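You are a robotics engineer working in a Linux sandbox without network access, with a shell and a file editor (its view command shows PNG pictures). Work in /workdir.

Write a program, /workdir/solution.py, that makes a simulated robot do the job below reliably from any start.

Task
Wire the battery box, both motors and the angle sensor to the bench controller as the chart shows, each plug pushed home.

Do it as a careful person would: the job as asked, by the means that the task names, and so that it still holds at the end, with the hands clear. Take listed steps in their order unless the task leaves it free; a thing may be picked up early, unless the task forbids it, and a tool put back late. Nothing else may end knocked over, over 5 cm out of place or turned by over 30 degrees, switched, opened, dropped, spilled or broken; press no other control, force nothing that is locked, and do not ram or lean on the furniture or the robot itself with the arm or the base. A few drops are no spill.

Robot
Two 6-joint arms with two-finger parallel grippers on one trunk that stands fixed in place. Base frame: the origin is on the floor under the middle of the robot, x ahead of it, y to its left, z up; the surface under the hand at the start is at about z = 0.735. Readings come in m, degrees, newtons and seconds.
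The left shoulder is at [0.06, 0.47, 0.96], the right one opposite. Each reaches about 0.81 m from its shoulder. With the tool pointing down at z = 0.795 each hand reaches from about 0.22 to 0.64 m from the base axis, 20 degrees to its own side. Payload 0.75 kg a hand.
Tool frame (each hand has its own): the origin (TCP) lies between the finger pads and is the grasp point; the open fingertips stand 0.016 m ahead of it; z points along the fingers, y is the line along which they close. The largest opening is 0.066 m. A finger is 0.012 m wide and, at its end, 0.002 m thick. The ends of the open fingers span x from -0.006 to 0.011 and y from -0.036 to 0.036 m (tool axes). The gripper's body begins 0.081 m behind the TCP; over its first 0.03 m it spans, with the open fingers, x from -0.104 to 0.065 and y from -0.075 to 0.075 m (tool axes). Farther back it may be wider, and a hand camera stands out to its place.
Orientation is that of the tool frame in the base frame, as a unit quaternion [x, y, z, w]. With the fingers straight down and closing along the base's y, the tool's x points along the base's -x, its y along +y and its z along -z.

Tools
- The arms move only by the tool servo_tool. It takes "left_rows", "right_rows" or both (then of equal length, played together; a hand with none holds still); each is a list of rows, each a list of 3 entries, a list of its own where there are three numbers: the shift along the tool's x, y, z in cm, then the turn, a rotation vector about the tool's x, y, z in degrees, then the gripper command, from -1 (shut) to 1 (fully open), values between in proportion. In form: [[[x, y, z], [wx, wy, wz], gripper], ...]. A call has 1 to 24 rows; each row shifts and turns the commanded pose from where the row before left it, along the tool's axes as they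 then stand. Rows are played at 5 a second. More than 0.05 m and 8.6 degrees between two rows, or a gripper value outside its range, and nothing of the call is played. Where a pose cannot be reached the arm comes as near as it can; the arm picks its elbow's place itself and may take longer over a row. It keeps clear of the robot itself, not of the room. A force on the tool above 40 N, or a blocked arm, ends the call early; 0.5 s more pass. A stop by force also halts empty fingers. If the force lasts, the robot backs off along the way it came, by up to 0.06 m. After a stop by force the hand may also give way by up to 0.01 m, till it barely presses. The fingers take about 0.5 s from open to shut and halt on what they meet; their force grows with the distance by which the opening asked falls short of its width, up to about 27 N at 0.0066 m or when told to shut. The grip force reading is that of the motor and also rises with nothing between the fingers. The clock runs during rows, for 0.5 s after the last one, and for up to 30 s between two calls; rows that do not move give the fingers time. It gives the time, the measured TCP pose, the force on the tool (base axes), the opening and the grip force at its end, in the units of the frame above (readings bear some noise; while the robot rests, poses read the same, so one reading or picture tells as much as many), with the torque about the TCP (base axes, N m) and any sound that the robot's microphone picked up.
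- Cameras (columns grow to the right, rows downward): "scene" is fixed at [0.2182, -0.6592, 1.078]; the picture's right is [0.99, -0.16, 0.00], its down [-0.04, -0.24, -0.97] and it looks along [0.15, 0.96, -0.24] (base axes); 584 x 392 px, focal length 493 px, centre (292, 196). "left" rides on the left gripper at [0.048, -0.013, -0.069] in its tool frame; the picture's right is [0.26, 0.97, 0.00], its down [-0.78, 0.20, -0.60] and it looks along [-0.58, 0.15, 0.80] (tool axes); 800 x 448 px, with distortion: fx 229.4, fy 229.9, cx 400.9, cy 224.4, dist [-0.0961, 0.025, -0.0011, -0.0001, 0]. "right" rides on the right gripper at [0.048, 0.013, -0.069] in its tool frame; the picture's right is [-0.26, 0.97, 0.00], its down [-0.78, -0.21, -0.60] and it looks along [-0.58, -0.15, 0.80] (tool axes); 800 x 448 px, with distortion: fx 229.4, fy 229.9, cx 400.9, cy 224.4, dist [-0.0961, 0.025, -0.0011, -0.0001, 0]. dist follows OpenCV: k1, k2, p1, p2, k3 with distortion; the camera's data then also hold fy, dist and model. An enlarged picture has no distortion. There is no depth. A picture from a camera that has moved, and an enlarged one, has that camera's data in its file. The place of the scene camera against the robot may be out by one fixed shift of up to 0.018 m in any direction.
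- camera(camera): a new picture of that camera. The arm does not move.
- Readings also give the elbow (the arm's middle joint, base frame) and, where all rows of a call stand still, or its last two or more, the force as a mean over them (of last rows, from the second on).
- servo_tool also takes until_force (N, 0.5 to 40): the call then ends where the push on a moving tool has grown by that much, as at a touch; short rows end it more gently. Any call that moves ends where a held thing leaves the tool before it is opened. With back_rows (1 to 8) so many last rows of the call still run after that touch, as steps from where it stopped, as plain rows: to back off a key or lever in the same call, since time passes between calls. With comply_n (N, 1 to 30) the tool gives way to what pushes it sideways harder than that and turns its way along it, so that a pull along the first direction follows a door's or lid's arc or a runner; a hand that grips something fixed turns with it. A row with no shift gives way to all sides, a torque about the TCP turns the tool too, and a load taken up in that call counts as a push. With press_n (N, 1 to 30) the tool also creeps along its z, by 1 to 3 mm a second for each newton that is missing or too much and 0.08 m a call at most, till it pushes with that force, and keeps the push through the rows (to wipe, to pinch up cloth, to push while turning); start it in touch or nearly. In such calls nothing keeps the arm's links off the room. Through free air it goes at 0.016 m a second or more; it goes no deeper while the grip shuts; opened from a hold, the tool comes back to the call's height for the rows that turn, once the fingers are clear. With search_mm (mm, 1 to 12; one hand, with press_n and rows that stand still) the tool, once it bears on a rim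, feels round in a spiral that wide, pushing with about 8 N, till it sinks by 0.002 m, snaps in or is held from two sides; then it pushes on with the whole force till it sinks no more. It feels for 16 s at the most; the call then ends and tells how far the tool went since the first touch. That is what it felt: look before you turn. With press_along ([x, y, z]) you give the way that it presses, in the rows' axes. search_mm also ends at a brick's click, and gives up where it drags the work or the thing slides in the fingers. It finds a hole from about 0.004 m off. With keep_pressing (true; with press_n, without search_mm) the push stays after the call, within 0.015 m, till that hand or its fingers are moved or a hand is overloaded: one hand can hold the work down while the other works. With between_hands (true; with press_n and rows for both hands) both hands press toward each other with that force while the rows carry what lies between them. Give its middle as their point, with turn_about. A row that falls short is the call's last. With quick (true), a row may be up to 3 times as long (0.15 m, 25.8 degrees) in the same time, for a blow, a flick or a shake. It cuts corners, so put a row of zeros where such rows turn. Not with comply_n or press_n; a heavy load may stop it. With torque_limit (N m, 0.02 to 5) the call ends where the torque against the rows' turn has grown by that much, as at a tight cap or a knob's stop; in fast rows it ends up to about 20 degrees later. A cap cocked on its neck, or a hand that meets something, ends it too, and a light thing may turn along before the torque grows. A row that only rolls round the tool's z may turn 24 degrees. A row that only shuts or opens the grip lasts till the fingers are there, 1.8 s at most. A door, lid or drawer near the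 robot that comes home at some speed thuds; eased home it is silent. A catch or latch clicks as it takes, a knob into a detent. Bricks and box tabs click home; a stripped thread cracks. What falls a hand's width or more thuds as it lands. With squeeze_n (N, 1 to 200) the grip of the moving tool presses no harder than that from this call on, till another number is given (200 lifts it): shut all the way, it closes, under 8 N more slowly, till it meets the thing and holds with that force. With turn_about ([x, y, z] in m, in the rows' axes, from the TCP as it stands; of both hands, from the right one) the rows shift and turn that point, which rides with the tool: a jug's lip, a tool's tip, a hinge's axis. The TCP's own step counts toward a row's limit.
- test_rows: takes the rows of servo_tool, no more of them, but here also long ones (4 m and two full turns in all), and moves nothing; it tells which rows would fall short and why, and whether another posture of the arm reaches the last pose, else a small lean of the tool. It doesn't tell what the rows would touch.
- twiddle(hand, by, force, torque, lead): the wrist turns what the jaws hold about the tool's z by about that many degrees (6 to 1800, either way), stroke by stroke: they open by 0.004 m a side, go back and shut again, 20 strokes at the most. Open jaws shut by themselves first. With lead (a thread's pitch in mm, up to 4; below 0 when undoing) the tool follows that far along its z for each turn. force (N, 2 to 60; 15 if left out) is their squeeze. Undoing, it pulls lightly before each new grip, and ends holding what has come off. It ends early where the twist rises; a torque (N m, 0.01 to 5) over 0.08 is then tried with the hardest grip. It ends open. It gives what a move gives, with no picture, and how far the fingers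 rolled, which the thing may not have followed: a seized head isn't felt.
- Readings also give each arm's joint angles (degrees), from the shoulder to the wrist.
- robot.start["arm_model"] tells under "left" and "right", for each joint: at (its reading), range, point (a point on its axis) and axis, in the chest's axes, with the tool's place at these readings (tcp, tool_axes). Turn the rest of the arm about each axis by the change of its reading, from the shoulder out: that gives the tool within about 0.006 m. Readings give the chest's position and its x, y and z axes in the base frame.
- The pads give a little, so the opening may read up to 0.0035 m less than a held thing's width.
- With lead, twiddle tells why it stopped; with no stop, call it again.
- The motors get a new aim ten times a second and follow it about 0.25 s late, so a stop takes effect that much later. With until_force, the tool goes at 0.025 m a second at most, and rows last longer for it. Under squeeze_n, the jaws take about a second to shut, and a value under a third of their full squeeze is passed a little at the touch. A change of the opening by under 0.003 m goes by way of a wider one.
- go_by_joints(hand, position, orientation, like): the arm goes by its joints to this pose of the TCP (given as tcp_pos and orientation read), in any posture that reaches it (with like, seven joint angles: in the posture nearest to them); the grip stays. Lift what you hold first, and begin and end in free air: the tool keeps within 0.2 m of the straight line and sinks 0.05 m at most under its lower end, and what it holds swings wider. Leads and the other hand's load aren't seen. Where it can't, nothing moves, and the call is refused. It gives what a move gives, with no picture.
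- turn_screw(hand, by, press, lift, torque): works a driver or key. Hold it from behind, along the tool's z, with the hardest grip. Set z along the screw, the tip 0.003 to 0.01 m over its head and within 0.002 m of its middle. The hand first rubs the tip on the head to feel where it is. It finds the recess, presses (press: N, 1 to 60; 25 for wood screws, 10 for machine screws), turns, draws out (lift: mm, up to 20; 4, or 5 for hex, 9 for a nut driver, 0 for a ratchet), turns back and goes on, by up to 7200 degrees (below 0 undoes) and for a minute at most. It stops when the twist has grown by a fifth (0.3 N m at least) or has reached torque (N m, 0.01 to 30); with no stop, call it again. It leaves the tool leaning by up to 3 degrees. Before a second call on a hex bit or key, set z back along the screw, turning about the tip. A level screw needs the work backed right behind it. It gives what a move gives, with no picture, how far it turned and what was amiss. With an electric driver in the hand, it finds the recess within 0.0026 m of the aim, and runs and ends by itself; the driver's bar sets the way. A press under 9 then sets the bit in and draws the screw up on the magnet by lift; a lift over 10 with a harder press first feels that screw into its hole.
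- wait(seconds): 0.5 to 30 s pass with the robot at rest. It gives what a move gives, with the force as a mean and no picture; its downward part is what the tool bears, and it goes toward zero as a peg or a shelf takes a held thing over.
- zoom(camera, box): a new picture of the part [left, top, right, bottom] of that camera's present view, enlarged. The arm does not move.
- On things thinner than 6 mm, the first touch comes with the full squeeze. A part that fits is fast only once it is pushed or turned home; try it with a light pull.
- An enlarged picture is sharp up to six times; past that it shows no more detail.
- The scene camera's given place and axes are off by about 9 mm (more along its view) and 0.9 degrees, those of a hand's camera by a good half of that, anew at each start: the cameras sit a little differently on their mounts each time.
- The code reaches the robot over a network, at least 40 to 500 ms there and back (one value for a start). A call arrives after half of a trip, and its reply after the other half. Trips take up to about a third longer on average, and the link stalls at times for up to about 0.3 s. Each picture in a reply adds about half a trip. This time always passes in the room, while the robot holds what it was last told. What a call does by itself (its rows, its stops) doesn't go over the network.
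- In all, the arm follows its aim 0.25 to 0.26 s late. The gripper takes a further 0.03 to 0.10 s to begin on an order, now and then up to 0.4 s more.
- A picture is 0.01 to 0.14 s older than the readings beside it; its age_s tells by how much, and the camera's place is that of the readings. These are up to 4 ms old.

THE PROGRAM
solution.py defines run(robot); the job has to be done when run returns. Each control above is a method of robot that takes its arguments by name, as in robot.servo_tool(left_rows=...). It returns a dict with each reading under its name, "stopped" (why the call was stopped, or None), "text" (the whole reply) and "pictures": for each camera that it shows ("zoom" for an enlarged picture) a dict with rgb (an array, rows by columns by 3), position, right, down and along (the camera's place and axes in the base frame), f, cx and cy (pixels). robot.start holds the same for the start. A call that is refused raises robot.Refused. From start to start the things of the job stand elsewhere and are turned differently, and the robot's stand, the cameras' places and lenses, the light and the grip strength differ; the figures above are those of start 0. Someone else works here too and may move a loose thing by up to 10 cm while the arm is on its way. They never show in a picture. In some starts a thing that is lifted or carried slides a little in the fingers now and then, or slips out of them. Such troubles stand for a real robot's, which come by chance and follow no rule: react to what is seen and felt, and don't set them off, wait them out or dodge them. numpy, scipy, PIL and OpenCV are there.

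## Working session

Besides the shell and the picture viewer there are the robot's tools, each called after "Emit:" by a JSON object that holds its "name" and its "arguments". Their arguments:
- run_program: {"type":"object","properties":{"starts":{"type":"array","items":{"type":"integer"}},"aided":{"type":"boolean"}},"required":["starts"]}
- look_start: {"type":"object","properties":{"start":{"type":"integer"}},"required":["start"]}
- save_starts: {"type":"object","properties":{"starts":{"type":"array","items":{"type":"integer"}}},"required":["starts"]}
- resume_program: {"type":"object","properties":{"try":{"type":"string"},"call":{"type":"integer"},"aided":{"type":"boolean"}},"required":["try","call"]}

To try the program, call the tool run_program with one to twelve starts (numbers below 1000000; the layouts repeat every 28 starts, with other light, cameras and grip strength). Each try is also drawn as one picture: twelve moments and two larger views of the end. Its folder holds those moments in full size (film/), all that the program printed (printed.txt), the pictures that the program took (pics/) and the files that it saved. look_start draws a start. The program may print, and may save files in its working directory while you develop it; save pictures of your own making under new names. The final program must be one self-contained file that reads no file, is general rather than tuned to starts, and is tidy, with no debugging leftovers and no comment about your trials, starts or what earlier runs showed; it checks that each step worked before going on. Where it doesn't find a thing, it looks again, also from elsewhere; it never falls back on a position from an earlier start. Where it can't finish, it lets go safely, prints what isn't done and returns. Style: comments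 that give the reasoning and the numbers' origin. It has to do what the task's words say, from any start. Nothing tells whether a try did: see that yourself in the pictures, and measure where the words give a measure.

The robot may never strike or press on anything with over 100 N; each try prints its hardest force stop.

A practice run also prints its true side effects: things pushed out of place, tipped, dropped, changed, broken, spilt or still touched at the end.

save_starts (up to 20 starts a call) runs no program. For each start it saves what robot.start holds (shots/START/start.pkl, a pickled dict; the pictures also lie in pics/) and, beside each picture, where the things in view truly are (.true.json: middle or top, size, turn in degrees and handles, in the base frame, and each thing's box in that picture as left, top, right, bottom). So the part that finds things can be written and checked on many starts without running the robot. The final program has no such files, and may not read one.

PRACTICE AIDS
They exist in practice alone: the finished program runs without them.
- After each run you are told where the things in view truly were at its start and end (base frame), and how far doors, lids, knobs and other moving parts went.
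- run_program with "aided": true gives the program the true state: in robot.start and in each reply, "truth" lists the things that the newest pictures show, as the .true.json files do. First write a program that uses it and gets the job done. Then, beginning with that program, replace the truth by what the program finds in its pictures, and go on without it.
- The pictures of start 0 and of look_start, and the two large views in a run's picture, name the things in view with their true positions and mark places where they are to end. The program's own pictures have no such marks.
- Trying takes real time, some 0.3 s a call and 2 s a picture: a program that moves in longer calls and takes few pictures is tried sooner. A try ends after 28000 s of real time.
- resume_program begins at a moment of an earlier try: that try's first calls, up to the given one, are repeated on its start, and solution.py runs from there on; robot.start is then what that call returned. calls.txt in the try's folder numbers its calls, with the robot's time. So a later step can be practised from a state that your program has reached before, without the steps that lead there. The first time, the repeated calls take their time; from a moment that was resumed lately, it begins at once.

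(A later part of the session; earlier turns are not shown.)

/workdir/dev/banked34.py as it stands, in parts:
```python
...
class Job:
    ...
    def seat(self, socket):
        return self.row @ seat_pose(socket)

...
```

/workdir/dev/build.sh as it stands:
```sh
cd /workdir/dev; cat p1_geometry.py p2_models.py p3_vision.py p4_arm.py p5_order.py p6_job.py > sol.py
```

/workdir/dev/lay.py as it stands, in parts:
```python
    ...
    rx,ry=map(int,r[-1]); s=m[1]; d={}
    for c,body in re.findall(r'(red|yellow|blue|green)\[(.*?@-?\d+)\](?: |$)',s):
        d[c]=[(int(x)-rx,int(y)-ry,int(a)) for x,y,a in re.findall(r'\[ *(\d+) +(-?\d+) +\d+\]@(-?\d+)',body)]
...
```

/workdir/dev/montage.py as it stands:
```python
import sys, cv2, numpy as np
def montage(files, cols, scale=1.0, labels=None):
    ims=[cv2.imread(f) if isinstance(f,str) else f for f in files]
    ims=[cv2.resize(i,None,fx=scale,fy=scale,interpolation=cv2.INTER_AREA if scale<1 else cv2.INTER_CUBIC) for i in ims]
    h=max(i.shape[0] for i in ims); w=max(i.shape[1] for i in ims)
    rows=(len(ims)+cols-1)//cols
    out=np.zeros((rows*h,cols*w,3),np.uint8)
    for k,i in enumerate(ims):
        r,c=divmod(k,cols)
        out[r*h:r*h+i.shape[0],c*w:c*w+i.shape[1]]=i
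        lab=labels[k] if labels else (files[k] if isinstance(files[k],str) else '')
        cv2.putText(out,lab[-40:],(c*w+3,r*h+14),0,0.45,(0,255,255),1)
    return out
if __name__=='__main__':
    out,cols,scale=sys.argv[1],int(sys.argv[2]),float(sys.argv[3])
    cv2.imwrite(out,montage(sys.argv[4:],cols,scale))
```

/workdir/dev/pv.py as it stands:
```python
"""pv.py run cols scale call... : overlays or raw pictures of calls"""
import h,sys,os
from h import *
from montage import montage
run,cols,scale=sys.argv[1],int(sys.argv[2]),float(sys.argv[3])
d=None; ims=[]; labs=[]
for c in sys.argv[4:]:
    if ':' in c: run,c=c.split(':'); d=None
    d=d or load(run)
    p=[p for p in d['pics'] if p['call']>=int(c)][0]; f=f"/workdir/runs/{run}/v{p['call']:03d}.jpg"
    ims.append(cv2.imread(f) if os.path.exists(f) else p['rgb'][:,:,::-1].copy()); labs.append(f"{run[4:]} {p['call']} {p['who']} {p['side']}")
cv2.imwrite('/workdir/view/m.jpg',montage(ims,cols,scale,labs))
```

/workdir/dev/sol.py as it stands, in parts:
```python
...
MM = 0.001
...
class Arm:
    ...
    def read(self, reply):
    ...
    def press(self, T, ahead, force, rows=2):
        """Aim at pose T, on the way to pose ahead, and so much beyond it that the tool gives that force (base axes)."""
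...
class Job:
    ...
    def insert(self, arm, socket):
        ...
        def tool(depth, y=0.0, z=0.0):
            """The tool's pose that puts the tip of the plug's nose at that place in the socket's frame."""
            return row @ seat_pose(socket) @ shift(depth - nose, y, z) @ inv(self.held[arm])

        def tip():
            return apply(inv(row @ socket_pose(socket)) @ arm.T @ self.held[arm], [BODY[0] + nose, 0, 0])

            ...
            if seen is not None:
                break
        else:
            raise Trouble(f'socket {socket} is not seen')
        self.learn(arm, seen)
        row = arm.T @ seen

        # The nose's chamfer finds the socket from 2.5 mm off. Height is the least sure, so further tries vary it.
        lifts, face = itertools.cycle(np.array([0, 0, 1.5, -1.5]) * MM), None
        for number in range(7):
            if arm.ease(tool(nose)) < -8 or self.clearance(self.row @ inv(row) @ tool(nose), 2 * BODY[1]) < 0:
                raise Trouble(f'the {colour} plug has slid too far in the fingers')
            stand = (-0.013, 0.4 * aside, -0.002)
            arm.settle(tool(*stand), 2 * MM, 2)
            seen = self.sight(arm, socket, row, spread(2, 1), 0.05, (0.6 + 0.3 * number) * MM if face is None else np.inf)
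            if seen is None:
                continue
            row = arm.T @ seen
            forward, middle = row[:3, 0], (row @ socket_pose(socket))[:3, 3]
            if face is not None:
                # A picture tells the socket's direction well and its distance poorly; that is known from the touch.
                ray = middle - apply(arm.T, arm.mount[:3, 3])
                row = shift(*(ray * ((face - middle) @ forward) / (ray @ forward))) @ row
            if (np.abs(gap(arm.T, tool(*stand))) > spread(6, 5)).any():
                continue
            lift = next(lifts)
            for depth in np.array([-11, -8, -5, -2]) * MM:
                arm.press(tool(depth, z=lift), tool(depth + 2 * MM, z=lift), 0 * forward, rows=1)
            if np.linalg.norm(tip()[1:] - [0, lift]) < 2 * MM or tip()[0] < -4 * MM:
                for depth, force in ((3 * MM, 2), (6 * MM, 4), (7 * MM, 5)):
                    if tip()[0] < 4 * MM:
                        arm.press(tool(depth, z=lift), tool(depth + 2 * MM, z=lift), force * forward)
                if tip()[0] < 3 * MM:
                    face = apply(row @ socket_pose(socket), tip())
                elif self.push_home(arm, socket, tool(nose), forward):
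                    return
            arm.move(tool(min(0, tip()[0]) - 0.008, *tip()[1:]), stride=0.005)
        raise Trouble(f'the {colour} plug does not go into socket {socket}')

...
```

```bash
cd /workdir/dev; python pv.py 034_start156 2 0.9 293 313; f(){ n=$(grep -n "TROUBLE in insert" ../runs/$1/log.txt | head -1 | cut -d: -f1); s=$(head -$n ../runs/$1/log.txt | grep -n "width" | tail -1 | cut -d: -f1); sed -n "${s},${n}p" ../runs/$1/log.txt | grep -v "press 0.0\|press 2\|press 4" | cut -c1-110; }; f 032_start93 | head -50
```

```text
[317]   width 0.0147 held off [ 0.9  0.   0.4  0.  -0.4  0. ] F [-3.7 -4.1  2.8]
[320] insert right 2
[323]   sight/plug: 85/89 change [-0.3 -0.2  0.2 -0.1 -0.4  0. ]
[323]   sight/row: 125/131 change [-0.8  2.9  1.2  2.2 -0.4  1.8]
[323]   sight/doubt [4. 1. 2.]
[323]   row [478  19 735]@0 [-0.7 -0.1 -0.   2.9  2.1 -0.5]
[325]   sight/plug: 87/88 change [-0.   0.   0.1 -0.   0.4 -0.1]
[325]   sight/row: 91/96 change [ 0.4 -0.3 -1.4 -0.4  0.7  0. ]
[325]   sight/doubt [4. 1. 2.]
[333]   sight/plug: 89/89 change [ 0.  -0.  -0.  -0.  -0.  -0.1]
[333]   sight/row: 104/108 change [ 0.2 -0.2  0.2 -0.3  0.2 -0.3]
[333]   sight/doubt [5. 1. 3.]
[341]   sight/plug: 88/89 change [-0.  -0.  -0.  -0.  -0.1 -0. ]
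[341]   sight/row: 100/104 change [-0.2 -0.2 -0.2 -0.1 -0.2 -0. ]
[341]   sight/doubt [8. 2. 4.]
[349]   sight/plug: 87/89 change [-0.  0.  0.  0. -0. -0.]
[349]   sight/row: 103/105 change [-0.  -0.1  0.  -0.2  0.  -0.1]
[349]   sight/doubt [8. 2. 5.]
[357]   sight/plug: 89/89 change [-0.  0. -0.  0.  0.  0.]
[357]   sight/row: 83/88 change [ 0.3 -0.  -0.1 -0.1  0.  -0.1]
[357]   sight/doubt [9. 2. 5.]
[365]   sight/plug: 88/88 change [-0.   0.   0.   0.   0.1 -0. ]
[365]   sight/row: 84/87 change [-0.1  0.1 -0.2 -0.2  0.1 -0.1]
[365]   sight/doubt [9. 2. 6.]
[373]   sight/plug: 88/88 change [ 0. -0. -0.  0.  0. -0.]
[373]   sight/row: 102/104 change [ 0.2 -0.3  0.3 -0.  -0.1 -0.1]
[373]   sight/doubt [10.  2.  6.]
[378] TROUBLE in insert the green plug does not go into socket 2
```

View /workdir/view/m.jpg

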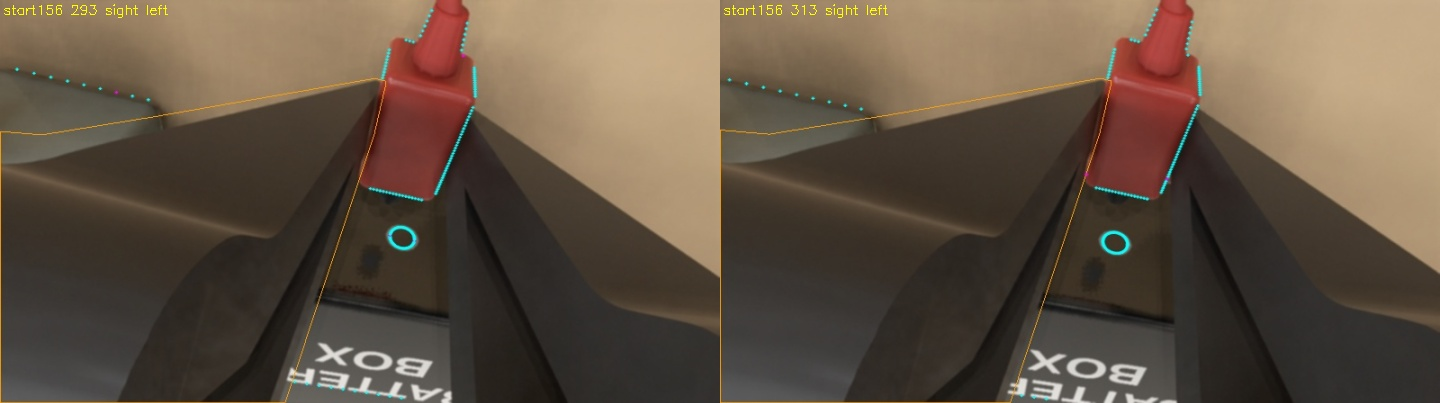

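```bash
cd /workdir/dev; sed -n '/^\[325\]   sight.doubt/,/^\[349\]/p' ../runs/032_start93/log.txt | grep press | cut -c1-100; python pv.py 032_start93 2 0.9 325 341
```

```text
[326]      press 0.0 [-1.   0.4 -4.4 -0.2  0.4  0.1] F [ 3.7  7.3 -3.7]
[327]      press 0.0 [-0.9 -1.7 -2.1 -0.2  0.3 -0.3] F [-0.8 -0.4 -3.4]
[328]      press 0.0 [-1.1 -0.2  0.4 -0.1 -0.2  0.2] F [-5.  -4.5  0.8]
[329]      press 0.0 [ 1.   0.8  4.3  0.5 -0.4 -0.3] F [-5.2 -6.4  0.9]
[334]      press 0.0 [-2.1 -0.1 -5.  -0.4  0.2  0.1] F [ 4.4  7.  -3.5]
[335]      press 0.0 [-1.5 -2.3 -3.4 -0.3  0.8  0.2] F [-1.  -1.  -2.3]
[336]      press 0.0 [ 0.6  1.2  2.7  0.1 -0.3  0. ] F [-3.6 -5.   0.3]
[337]      press 0.0 [ 1.5  0.4  3.5  0.6 -0.5 -0. ] F [-3.7 -5.3  1.6]
[342]      press 0.0 [-0.5  0.2 -4.5 -0.2  0.2  0.1] F [ 4.9  7.2 -2.4]
[343]      press 0.0 [-1.2 -1.6 -2.  -0.5  0.3  0.1] F [ 0.4  2.1 -3.4]
[344]      press 0.0 [-0.6 -0.   0.9  0.4  0.3 -0.4] F [-4.4 -4.6  0.1]
[345]      press 0.0 [ 0.5  1.1  3.5  0.3 -0.5  0.1] F [-4.1 -6.5  1.3]
```

View /workdir/view/m.jpg

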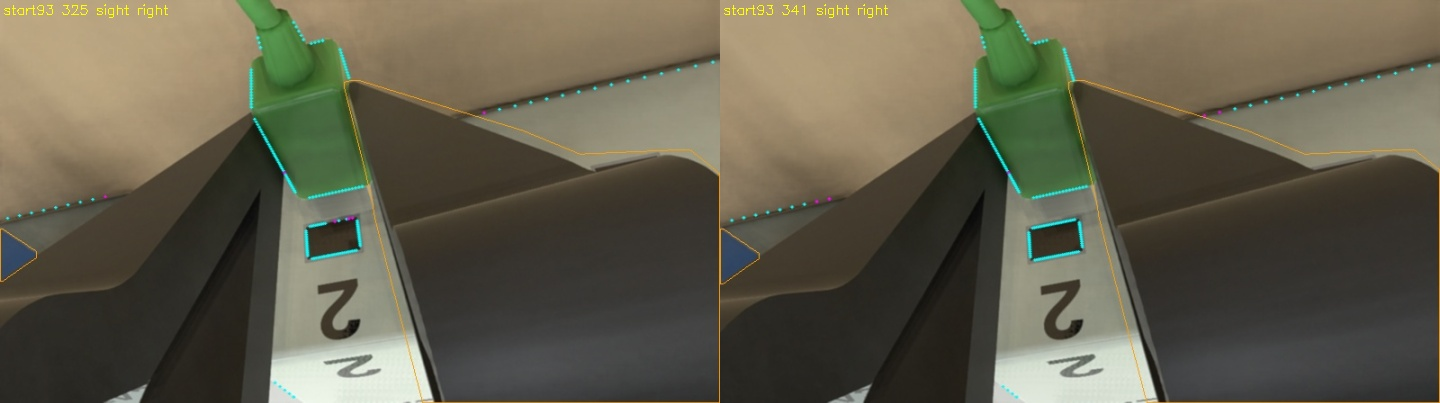

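```bash
cd /workdir/dev; cat > t22.py <<'EOF'
import glob,re,sys,collections
C=collections.Counter(); seat=[]
for f in sorted(glob.glob(f'/workdir/runs/{sys.argv[1]}/log.txt')):
    seq=''
    for l in open(f):
        if ' insert ' in l and 'TROUBLE' not in l: seq+='|'
        m=re.search(r'press (-?[\d.]+) \[',l)
        if m: seq+={'0.0':'.','2.0':'a','4.0':'b','-4.0':'p'}.get(m[1],'c')
        if 'sight/plug' in l: seq+='s'
        if 'pushed' in l: seq+='T' if 'True' in l else 'F'
        if ' check ' in l: seq+='#'
        if '  seated' in l and 'seated_plug' not in l: seat.append((f.split('/')[-2],l.strip()))
    for ins in seq.split('#')[0].split('|')[1:]:
        tries=re.findall(r'\.{4,}[abcp.]*[TF]?',ins)
        C['inserts']+=1; C['tries',len(tries)]+=1
        for t in tries: C['ok' if t.endswith('T') else 'F' if t.endswith('F') else 'face' if 'a' in t else 'misaligned']+=1; C['dots',len(re.match(r'\.*',t)[0])]+=1
print(C)
for (r,a),(r2,b) in zip(seat,seat[1:]):
    if a.split('[')[1].split('seated')[1]==b.split('[')[1].split('seated')[1] and r==r2: print(r,a[a.index('seated')+7:],'->',b[b.rindex('['):])
EOF
python t22.py '03[234]_*'
```

```text
Counter({('dots', 4): 418, 'inserts': 295, 'ok': 289, ('tries', 1): 223, 'misaligned': 117, ('tries', 2): 42, ('tries', 3): 13, 'face': 12, ('tries', 5): 4, ('tries', 7): 4, ('tries', 0): 4, ('tries', 4): 3, ('tries', 6): 2})
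032_start102 A [-0.9 -0.  -0.3  0.5  0.1 -1.5] -> [-0.4 -0.1 -0.2  0.3  0.1  0.1]
032_start109 angle sensor [-1.8 -0.1 -0.3  0.4  2.6 -0.5] -> [-0.2 -0.1 -0.1  1.   1.9 -0.7]
032_start84 angle sensor [-1.   0.1 -0.1  1.3  2.2 -1.3] -> [-0.9 -0.  -0.1  0.9  2.  -0.3]
032_start89 angle sensor [-1.   0.2 -0.1  0.5  0.4 -1.2] -> [-0.2 -0.5 -0.3  0.2  1.  -0.4]
032_start97 winch motor [-1.4  0.  -0.2 -0.3 -0.1 -0.7] -> [-0.   0.1 -0.2 -0.1  0.2  0. ]
032_start99 catch motor [-1.   0.2 -0.3  1.9  3.4 -0.6] -> [-0.2  0.2 -0.3  1.9  4.6 -0.7]
033_start116 angle sensor [-1.1 -0.1 -0.2  0.3  2.2 -0.3] -> [-0.4  0.1 -0.2  0.5  2.2 -0.8]
033_start120 angle sensor [-1.9  0.1 -0.3 -0.3  1.1 -0.7] -> [-0.4  0.1 -0.2  1.2  2.1 -0.8]
033_start120 catch motor [-0.9 -0.  -0.3  0.4  2.9 -1.9] -> [-0.9 -0.2 -0.3  0.1  2.6 -0.2]
033_start120 battery box [-0.9 -0.1 -0.2 -0.8  1.3  0.4] -> [-0.3 -0.  -0.1 -1.6  2.1  0.3]
033_start122 angle sensor [-1.1  0.1 -0.1  0.   3.2 -1.1] -> [-1.  -0.  -0.2  0.8  1.6 -0.2]
033_start123 angle sensor [-1.3  0.2 -0.1  1.5  1.8 -1.1] -> [-1.1  0.1 -0.1  1.7  1.5 -0.2]
033_start124 angle sensor [-0.8 -0.3 -0.2  0.3  3.1 -0.4] -> [-0.5 -0.3 -0.2  0.4  2.9 -0.7]
033_start128 angle sensor [-0.9  0.1 -0.2  1.2  0.5 -1.2] -> [-0.6  0.  -0.2  1.2 -0.  -0.5]
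033_start128 B [-0.9  0.  -0.3  0.3  0.1  0.9] -> [-0.1  0.1 -0.2 -0.3  1.7 -0.4]
033_start133 battery box [-0.9 -0.2 -0.1 -1.6  2.8  0.7] -> [-0.2 -0.2  0.  -2.3  2.8  0.3]
033_start134 PWR [-0.8 -0.2 -0.4  1.3 -0.8 -0.8] -> [-1.  -0.  -0.2  0.6  1.4 -0.9]
034_start136 2 [-1.2 -0.  -0.4 -1.5  1.2  0.7] -> [-0.3 -0.1 -0.3 -1.3  1.   0.4]
034_start136 PWR [-0.8  0.2 -0.2 -0.   0.9 -0.4] -> [-0.4  0.  -0.1  0.3  1.3  0.4]
034_start138 A [-1.  -0.1 -0.2  0.   1.2  0.9] -> [-0.7 -0.  -0.2  0.1  1.5  0.4]
034_start144 angle sensor [-0.9  0.  -0.2  0.3  2.4 -0.7] -> [-0.8  0.  -0.2  0.2  1.6 -1.2]
034_start148 PWR [-0.9 -0.1 -0.2  1.5  1.  -0.6] -> [ 0.  -0.1 -0.3  0.4  1.   0.5]
034_start149 angle sensor [-2.3 -0.1 -0.2  0.1 -0.8 -0.6] -> [-0.1 -0.5 -0.2  1.6  0.7  0.2]
034_start156 angle sensor [-1.   0.1 -0.2  1.2  2.  -0.9] -> [-0.8  0.  -0.2  0.8  0.9  0.3]
034_start156 A [-1.3 -0.1 -0.2  0.7  0.9 -0.5] -> [-0.  -0.1 -0.2 -0.1  0.5  0.1]
```

```bash
cd /workdir/dev; python - <<'EOF'
s=open('p6_job.py').read()
old=s[s.index("            lift = next(lifts)\n"):s.index("                for depth, force in ((3 * MM, 2)")]
new='''            lift = next(lifts)
            # Friction lets the tool stray; the last short steps are taken only while the nose is still off its line.
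            for depth in np.array([-11, -8, -5, -2, -1.5, -1]) * MM:
                arm.press(tool(depth, z=lift), tool(depth + 2 * MM, z=lift), 0 * forward, rows=1)
                in_line = np.linalg.norm(tip()[1:] - [0, lift]) < 2 * MM or tip()[0] < -4 * MM
                if in_line and depth > -3 * MM:
                    break
            if in_line:
'''
s=s.replace(old,new)
s=s.replace("itertools.cycle(np.array([0, 0, 1.5, -1.5]) * MM)","iter(np.array([0, 0, 1.5, -1.5, 3, -3, 0]) * MM)")
open('p6_job.py','w').write(s)
EOF
sh build.sh; grep -n "lifts" p6_job.py; awk 'length>130' sol.py | wc -l; awk 'length>120' sol.py | wc -l
```

```text
226:        """How easily a hand holds a plug at that pose, and lifts it from there, with its fingers clear of the devices."""
412:        lifts, face = iter(np.array([0, 0, 1.5, -1.5, 3, -3, 0]) * MM), None
429:            lift = next(lifts)
15
46
```

```bash
cd /workdir/runs; grep -h "Trying again\|Giving up\|While drawing\|Not done" 0{16,18,20,30,31,32,33,34}_*/printed.txt | sed -E 's/(red|yellow|blue|green)/C/g; s/(left|right)/S/g; s/socket .*/socket/; s/row [0-9]+/row/; s/; the commanded.*//' | cut -c1-130 | sort | uniq -c | sort -rn; grep -l "shut to 1[23]" 0*/printed.txt
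```

```text
     13 Trying again: the C plug does not lie where it was seen.
      8 Not done: the C plug for socket
      4 Trying again: the S hand has come down on something.
      3 Trying again: the S arm was stopped: stopped in row (S hand): the held thing S the tool
      3 Trying again: the S arm was stopped: stopped in row (S hand): the force on the tool passed its limit at 40 N (the readings are fro
      3 Trying again: the C plug has slid too far in the fingers.
      3 Trying again: the C plug does not go into socket
      3 Trying again: the C cable cannot be got at.
      2 Trying again: the fingers shut to 19.7 mm, which is not the width of the C plug.
      2 Trying again: the C cable does not lie where it was seen.
      1 While drawing back, the S arm was stopped: stopped in row (S hand): the force on the tool passed its limit at 40 N (the readings a
      1 Trying again: the fingers shut to 24.7 mm, which is not the width of the C cable.
      1 Trying again: the fingers shut to 24.3 mm, which is not the width of the C cable.
      1 Trying again: the fingers shut to 16.4 mm, which is not the width of the C plug.
      1 Trying again: the fingers shut to 16.0 mm, which is not the width of the C plug.
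      1 Trying again: the S arm was stopped: stopped in row (S hand): the arm was blocked
      1 Trying again: the S arm was stopped: out of reach.
      1 Trying again: the C plug is not seen between the fingers.
021_start13/printed.txt
021_start23/printed.txt
029_start15/printed.txt
029_start23/printed.txt
```

```bash
cd /workdir; ls runs | head -5; grep -l zoom runs/00[1-3]*/calls.txt | head; ls runs/001*/pics runs/002*/pics 2>/dev/null | head -40; ls view | head -40
```

```text
002_start1
004_start0
005_start0
006_start18
006_start3
runs/002_start1/pics:
000_left.json
000_left.png
000_right.json
000_right.png
000_scene.json
000_scene.png
left_a.png
m.jpg
m.png
m1.jpg
m2.png
right_a.png
scene_a.png
scene_b.pnggrep: runs/00[1-3]*/calls.txt: No such file or directory
```

```bash
cd /workdir; python - <<'EOF'
import cv2,glob,numpy as np
fs=sorted(glob.glob('shots/*/pics/*left.png'))
print(len(fs),fs[:3])
a=cv2.imread('start0/pics/000_left.png'); b=cv2.imread('start0/pics/000_right.png'); c=cv2.imread('start0/pics/000_scene.png')
print(a.shape,c.shape)
cv2.imwrite('view/m.jpg',np.hstack([cv2.rotate(cv2.resize(b[220:448,150:650],None,fx=2,fy=2,interpolation=cv2.INTER_CUBIC),cv2.ROTATE_180),cv2.resize(c,(679,456))]))
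EOF
ls runs/006_start3 runs/004_start0 | head -40
```

```text
28 ['shots/0/pics/000_left.png', 'shots/1/pics/000_left.png', 'shots/10/pics/000_left.png']
(448, 800, 3) (392, 584, 3)
runs/004_start0:
calls.txt
film
film.png
pics
printed.txt
solution.py

runs/006_start3:
calls.txt
film
film.png
log.pkl
pics
printed.txt
solution.py
```

View /workdir/view/m.jpg

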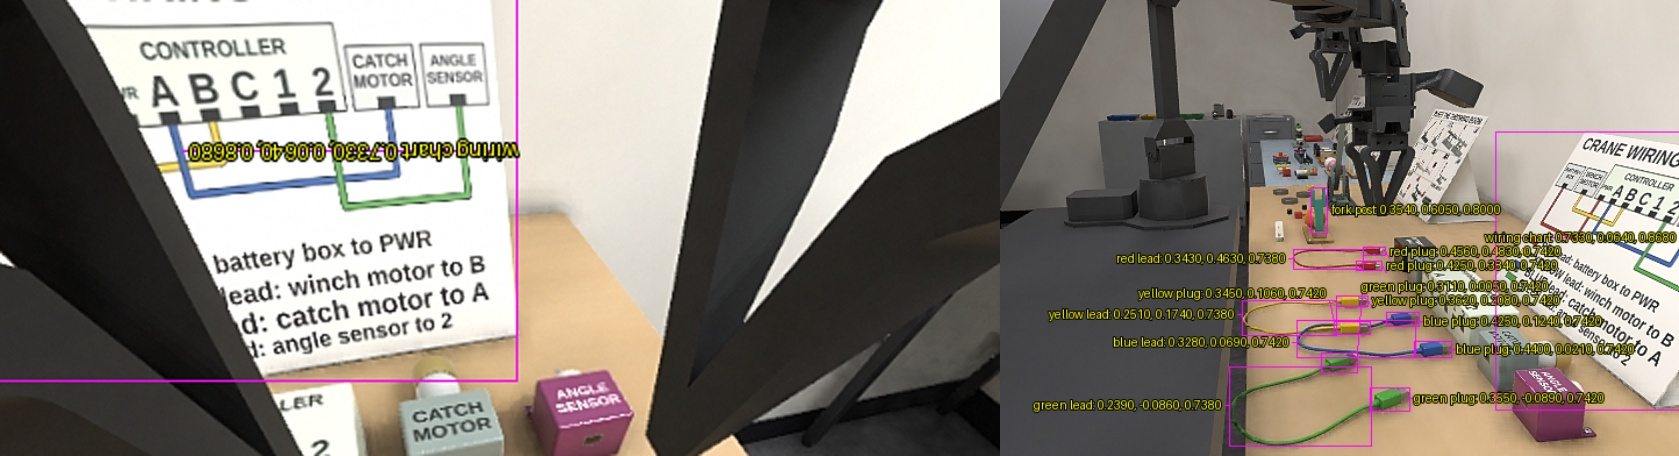

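```bash
cd /workdir/dev; for f in p1_geometry p2_models p3_vision p4_arm p5_order p6_job; do awk -v f=$f 'length>120{print f":"NR": "$0}' $f.py; done
```

```text
p2_models:79:     boxes = np.vstack([box_outline(np.array([0, y - w / 2, 0]) * MM, np.array([d, y + w / 2, h]) * MM, 3.5 * MM, eye, 4 * MM)
p3_vision:47:             cv2.fillConvexPoly(mask, cv2.convexHull(np.round(self.project(np.array(points)) * 4).astype(np.int32)), 1, shift=2)
p3_vision:86:             count, stubs, _, middles = cv2.connectedComponentsWithStats((masks[lower] > 0) & cv2.dilate(cover, np.ones((9, 9))))
p3_vision:95:         masks = [cv2.morphologyEx(self.mask(colour), cv2.MORPH_OPEN, np.ones((3, 3))) for colour in WIRING if colour != but]
p3_vision:155:     value = peak * (np.abs(steps) <= reach) * np.sqrt(strength) * np.exp(-0.5 * (steps / (0.6 * reach)) ** 2) * picture.sees(lines)
p3_vision:193:     small = cv2.resize(picture.rgb if mask is None else 100 * mask, None, fx=1 / shrink, fy=1 / shrink, interpolation=cv2.INTER_AREA)
p3_vision:195:     free = cv2.resize(cv2.dilate(picture.hidden, np.ones((9, 9))), small.shape[1::-1], interpolation=cv2.INTER_NEAREST) == 0
p3_vision:196:     field = np.dstack([(gx * gx - gy * gy).mean(2), (2 * gx * gy).mean(2)]) * (free / ((gx * gx + gy * gy).mean(2) + 9))[..., None]
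p3_vision:240:     J = np.array([((picture.project(apply(guess.varied(1e-6 * e), edges[:, :3])) - pixels) * normals).sum(1) / 1e-6 for e in np.eye(6)])
p3_vision:268:     """Fit a plug that is expected at T, turned if at all about that point of its axis. Other leads may lie across it."""
p3_vision:275:     return locate(picture.without(picture.leads()), lambda eye: row_outline(eye, chief), Guess(T, sigma, IDENTITY), tries=tries)
p3_vision:293:         return max((inv(tool) @ flat(place, heading * DEG) @ shift(x * MM) for heading in range(0, 360, 15) for x in (-5, 0, 5)), key=likeness)
p3_vision:302:         raised = [fit_plug(picture, colour, likeliest(spot + ray * height / ray[2]), spread(6, 9)) for height in (5 * MM, 20 * MM)]
p4_arm:80:         return min(2 * (67 - shoulder), elbow - 25, 165 - elbow, 130 - abs(forearm), wrist - 12, 120 - wrist, 165 - abs(roll),
p4_arm:123:         self.lead = np.where(np.abs(moved) > 0.15 * DEG, ahead - np.sign(moved) * SLACK, np.clip(self.lead, ahead - SLACK, ahead + SLACK))
p5_order:33:                 if 65 < (goal - ends[partner(socket)][1]) * outward(socket) < SPAN and all(abs(goal - y) > 32 for _, y in ends.values()):
p5_order:44:         # A cable hangs from its socket in a bow 170 mm deep, and is high enough to get between the fingers for half of that.
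p5_order:45:         nearest = min((abs(start - y + outward(end) * 0.0022 * depth ** 2) for end, (out, y) in self.ends if not out), default=45)
p5_order:68:         return trouble, Leads(tuple(ends.items()), tuple(sorted(kept, key=lambda pair: sorted(map(COLOUR_OF.get, pair)))))
p6_job:138:         """Whether the plug for a socket can be taken to a pose without pulling at its other end. A lead is 0.42 m long."""
p6_job:152:         for spot in sorted(self.spots(picture, colour, tool, place[2]), key=lambda spot: np.linalg.norm(spot - place))[:2]:
p6_job:160:         """A picture of the arm's half of the table, and the tool's pose, which the devices tell more truly than the joints."""
p6_job:163:         picture = arm.look(corners(inv(arm.T) @ shift(0.4, arm.outward * (far - 0.03) / 2, TABLE), [0.16, (far + 0.03) / 2, 0]))
p6_job:186:                 for layer, height in zip(self.cables[colour], LAYERS if self.home & set(WIRING[colour]) else LAYERS[:1]):
p6_job:187:                     layer |= picture.shows(colour, apply(inv(tool) @ shift(z=height), CELLS)) & (CELLS[:, 1] * arm.outward > -0.02)
p6_job:189:             spots = [(spot, arm, tool) for arm, picture, tool in views for spot in self.spots(picture, colour, tool)[:4]]
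p6_job:191:                 if len(plugs) < len(self.open_sockets(colour)) and all(np.linalg.norm(spot - plug[:3, 3]) > 0.022 for plug in plugs):
p6_job:206:         """Poses along a plug's cable, 10 mm apart and heading toward the plug. Under other leads it is taken to run straight."""
p6_job:226:         """How easily a hand holds a plug at that pose, and lifts it from there, with its fingers clear of the devices."""
p6_job:256:         costs = [60 * self.clutter(place, [0.035, 0.025], other_colours(COLOUR_OF[socket])) + 30 * distance(plug, place) for place in places]
p6_job:271:         """Bring the open hand over a plug. Gives the plug's pose as seen from there, and whether a lead lies across it."""
p6_job:277:         seen = arm.T @ fit.T if fit.share > 0.85 and fit.count > 60 else self.plug_near(picture, colour, arm.T, plug[:3, 3], 0.035)
p6_job:336:         # The cable is under 5 mm thick, so the tips go down to the table, and lower if they find nothing and bear no load.
p6_job:355:         length, spot, plan = min(options, key=lambda o: o[0] + self.clutter(o[1], [0.014, 0.022], other_colours(colour)))
p6_job:375:             picture = arm.look(np.r_[corners(seen @ socket_pose(socket), [0, half, 0.025]), corners(held, BODY)], fingers=[near])
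p6_job:381:             picture = picture.without(picture.paint([corners(plug.T, BODY), corners(plug.T @ shift(BODY[0] + nose), [nose, 0.006, 0.004])]))
p6_job:383:             if fit.share > 0.6 and fit.count > 40 and doubt(picture, fit, socket_pose(socket)[:3, 3])[1:].max() < tolerance:
p6_job:418:             seen = self.sight(arm, socket, row, spread(2, 1), 0.05, (0.6 + 0.3 * number) * MM if face is None else np.inf)
p6_job:510:             # The fits are good to half a millimetre and three degrees; a plug just pushed has more benefit of that doubt.
p6_job:518:                 if not self.push_home(arm, socket, row @ seat_pose(socket) @ inv(self.held[arm]), row[:3, 0], (5, 8, 11, 14)):
p6_job:540:             return np.clip(min(ease, max(4, onward)), 1, 10) / (1 + 20 * self.clutter(way, [np.hypot(x, y) / 2, 0.004], above))
p6_job:556:         """Put a plug into its socket, or else bring it where that can be done next. Tries at one place take turns in method."""
p6_job:584:             plugs.update(zip(sorted(sockets, key=lambda socket: distance(seen[0], self.seat(socket))) if len(seen) == 1 else sockets, seen))
p6_job:587:         crossings = [tuple(min(WIRING[colour], key=lambda end: abs(ends[end][1] * MM - self.across(place))) for colour in pair)
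p6_job:596:             return (min(0.7, 5 * self.clutter(plug, [0.016, 0.014], other_colours(colour))) + 0.1 * (self.spare([plug], socket) < 0)
p6_job:608:         """Connect one plug a round; when no loose one is left, look at each socket. Ends when rounds bring nothing more."""
```

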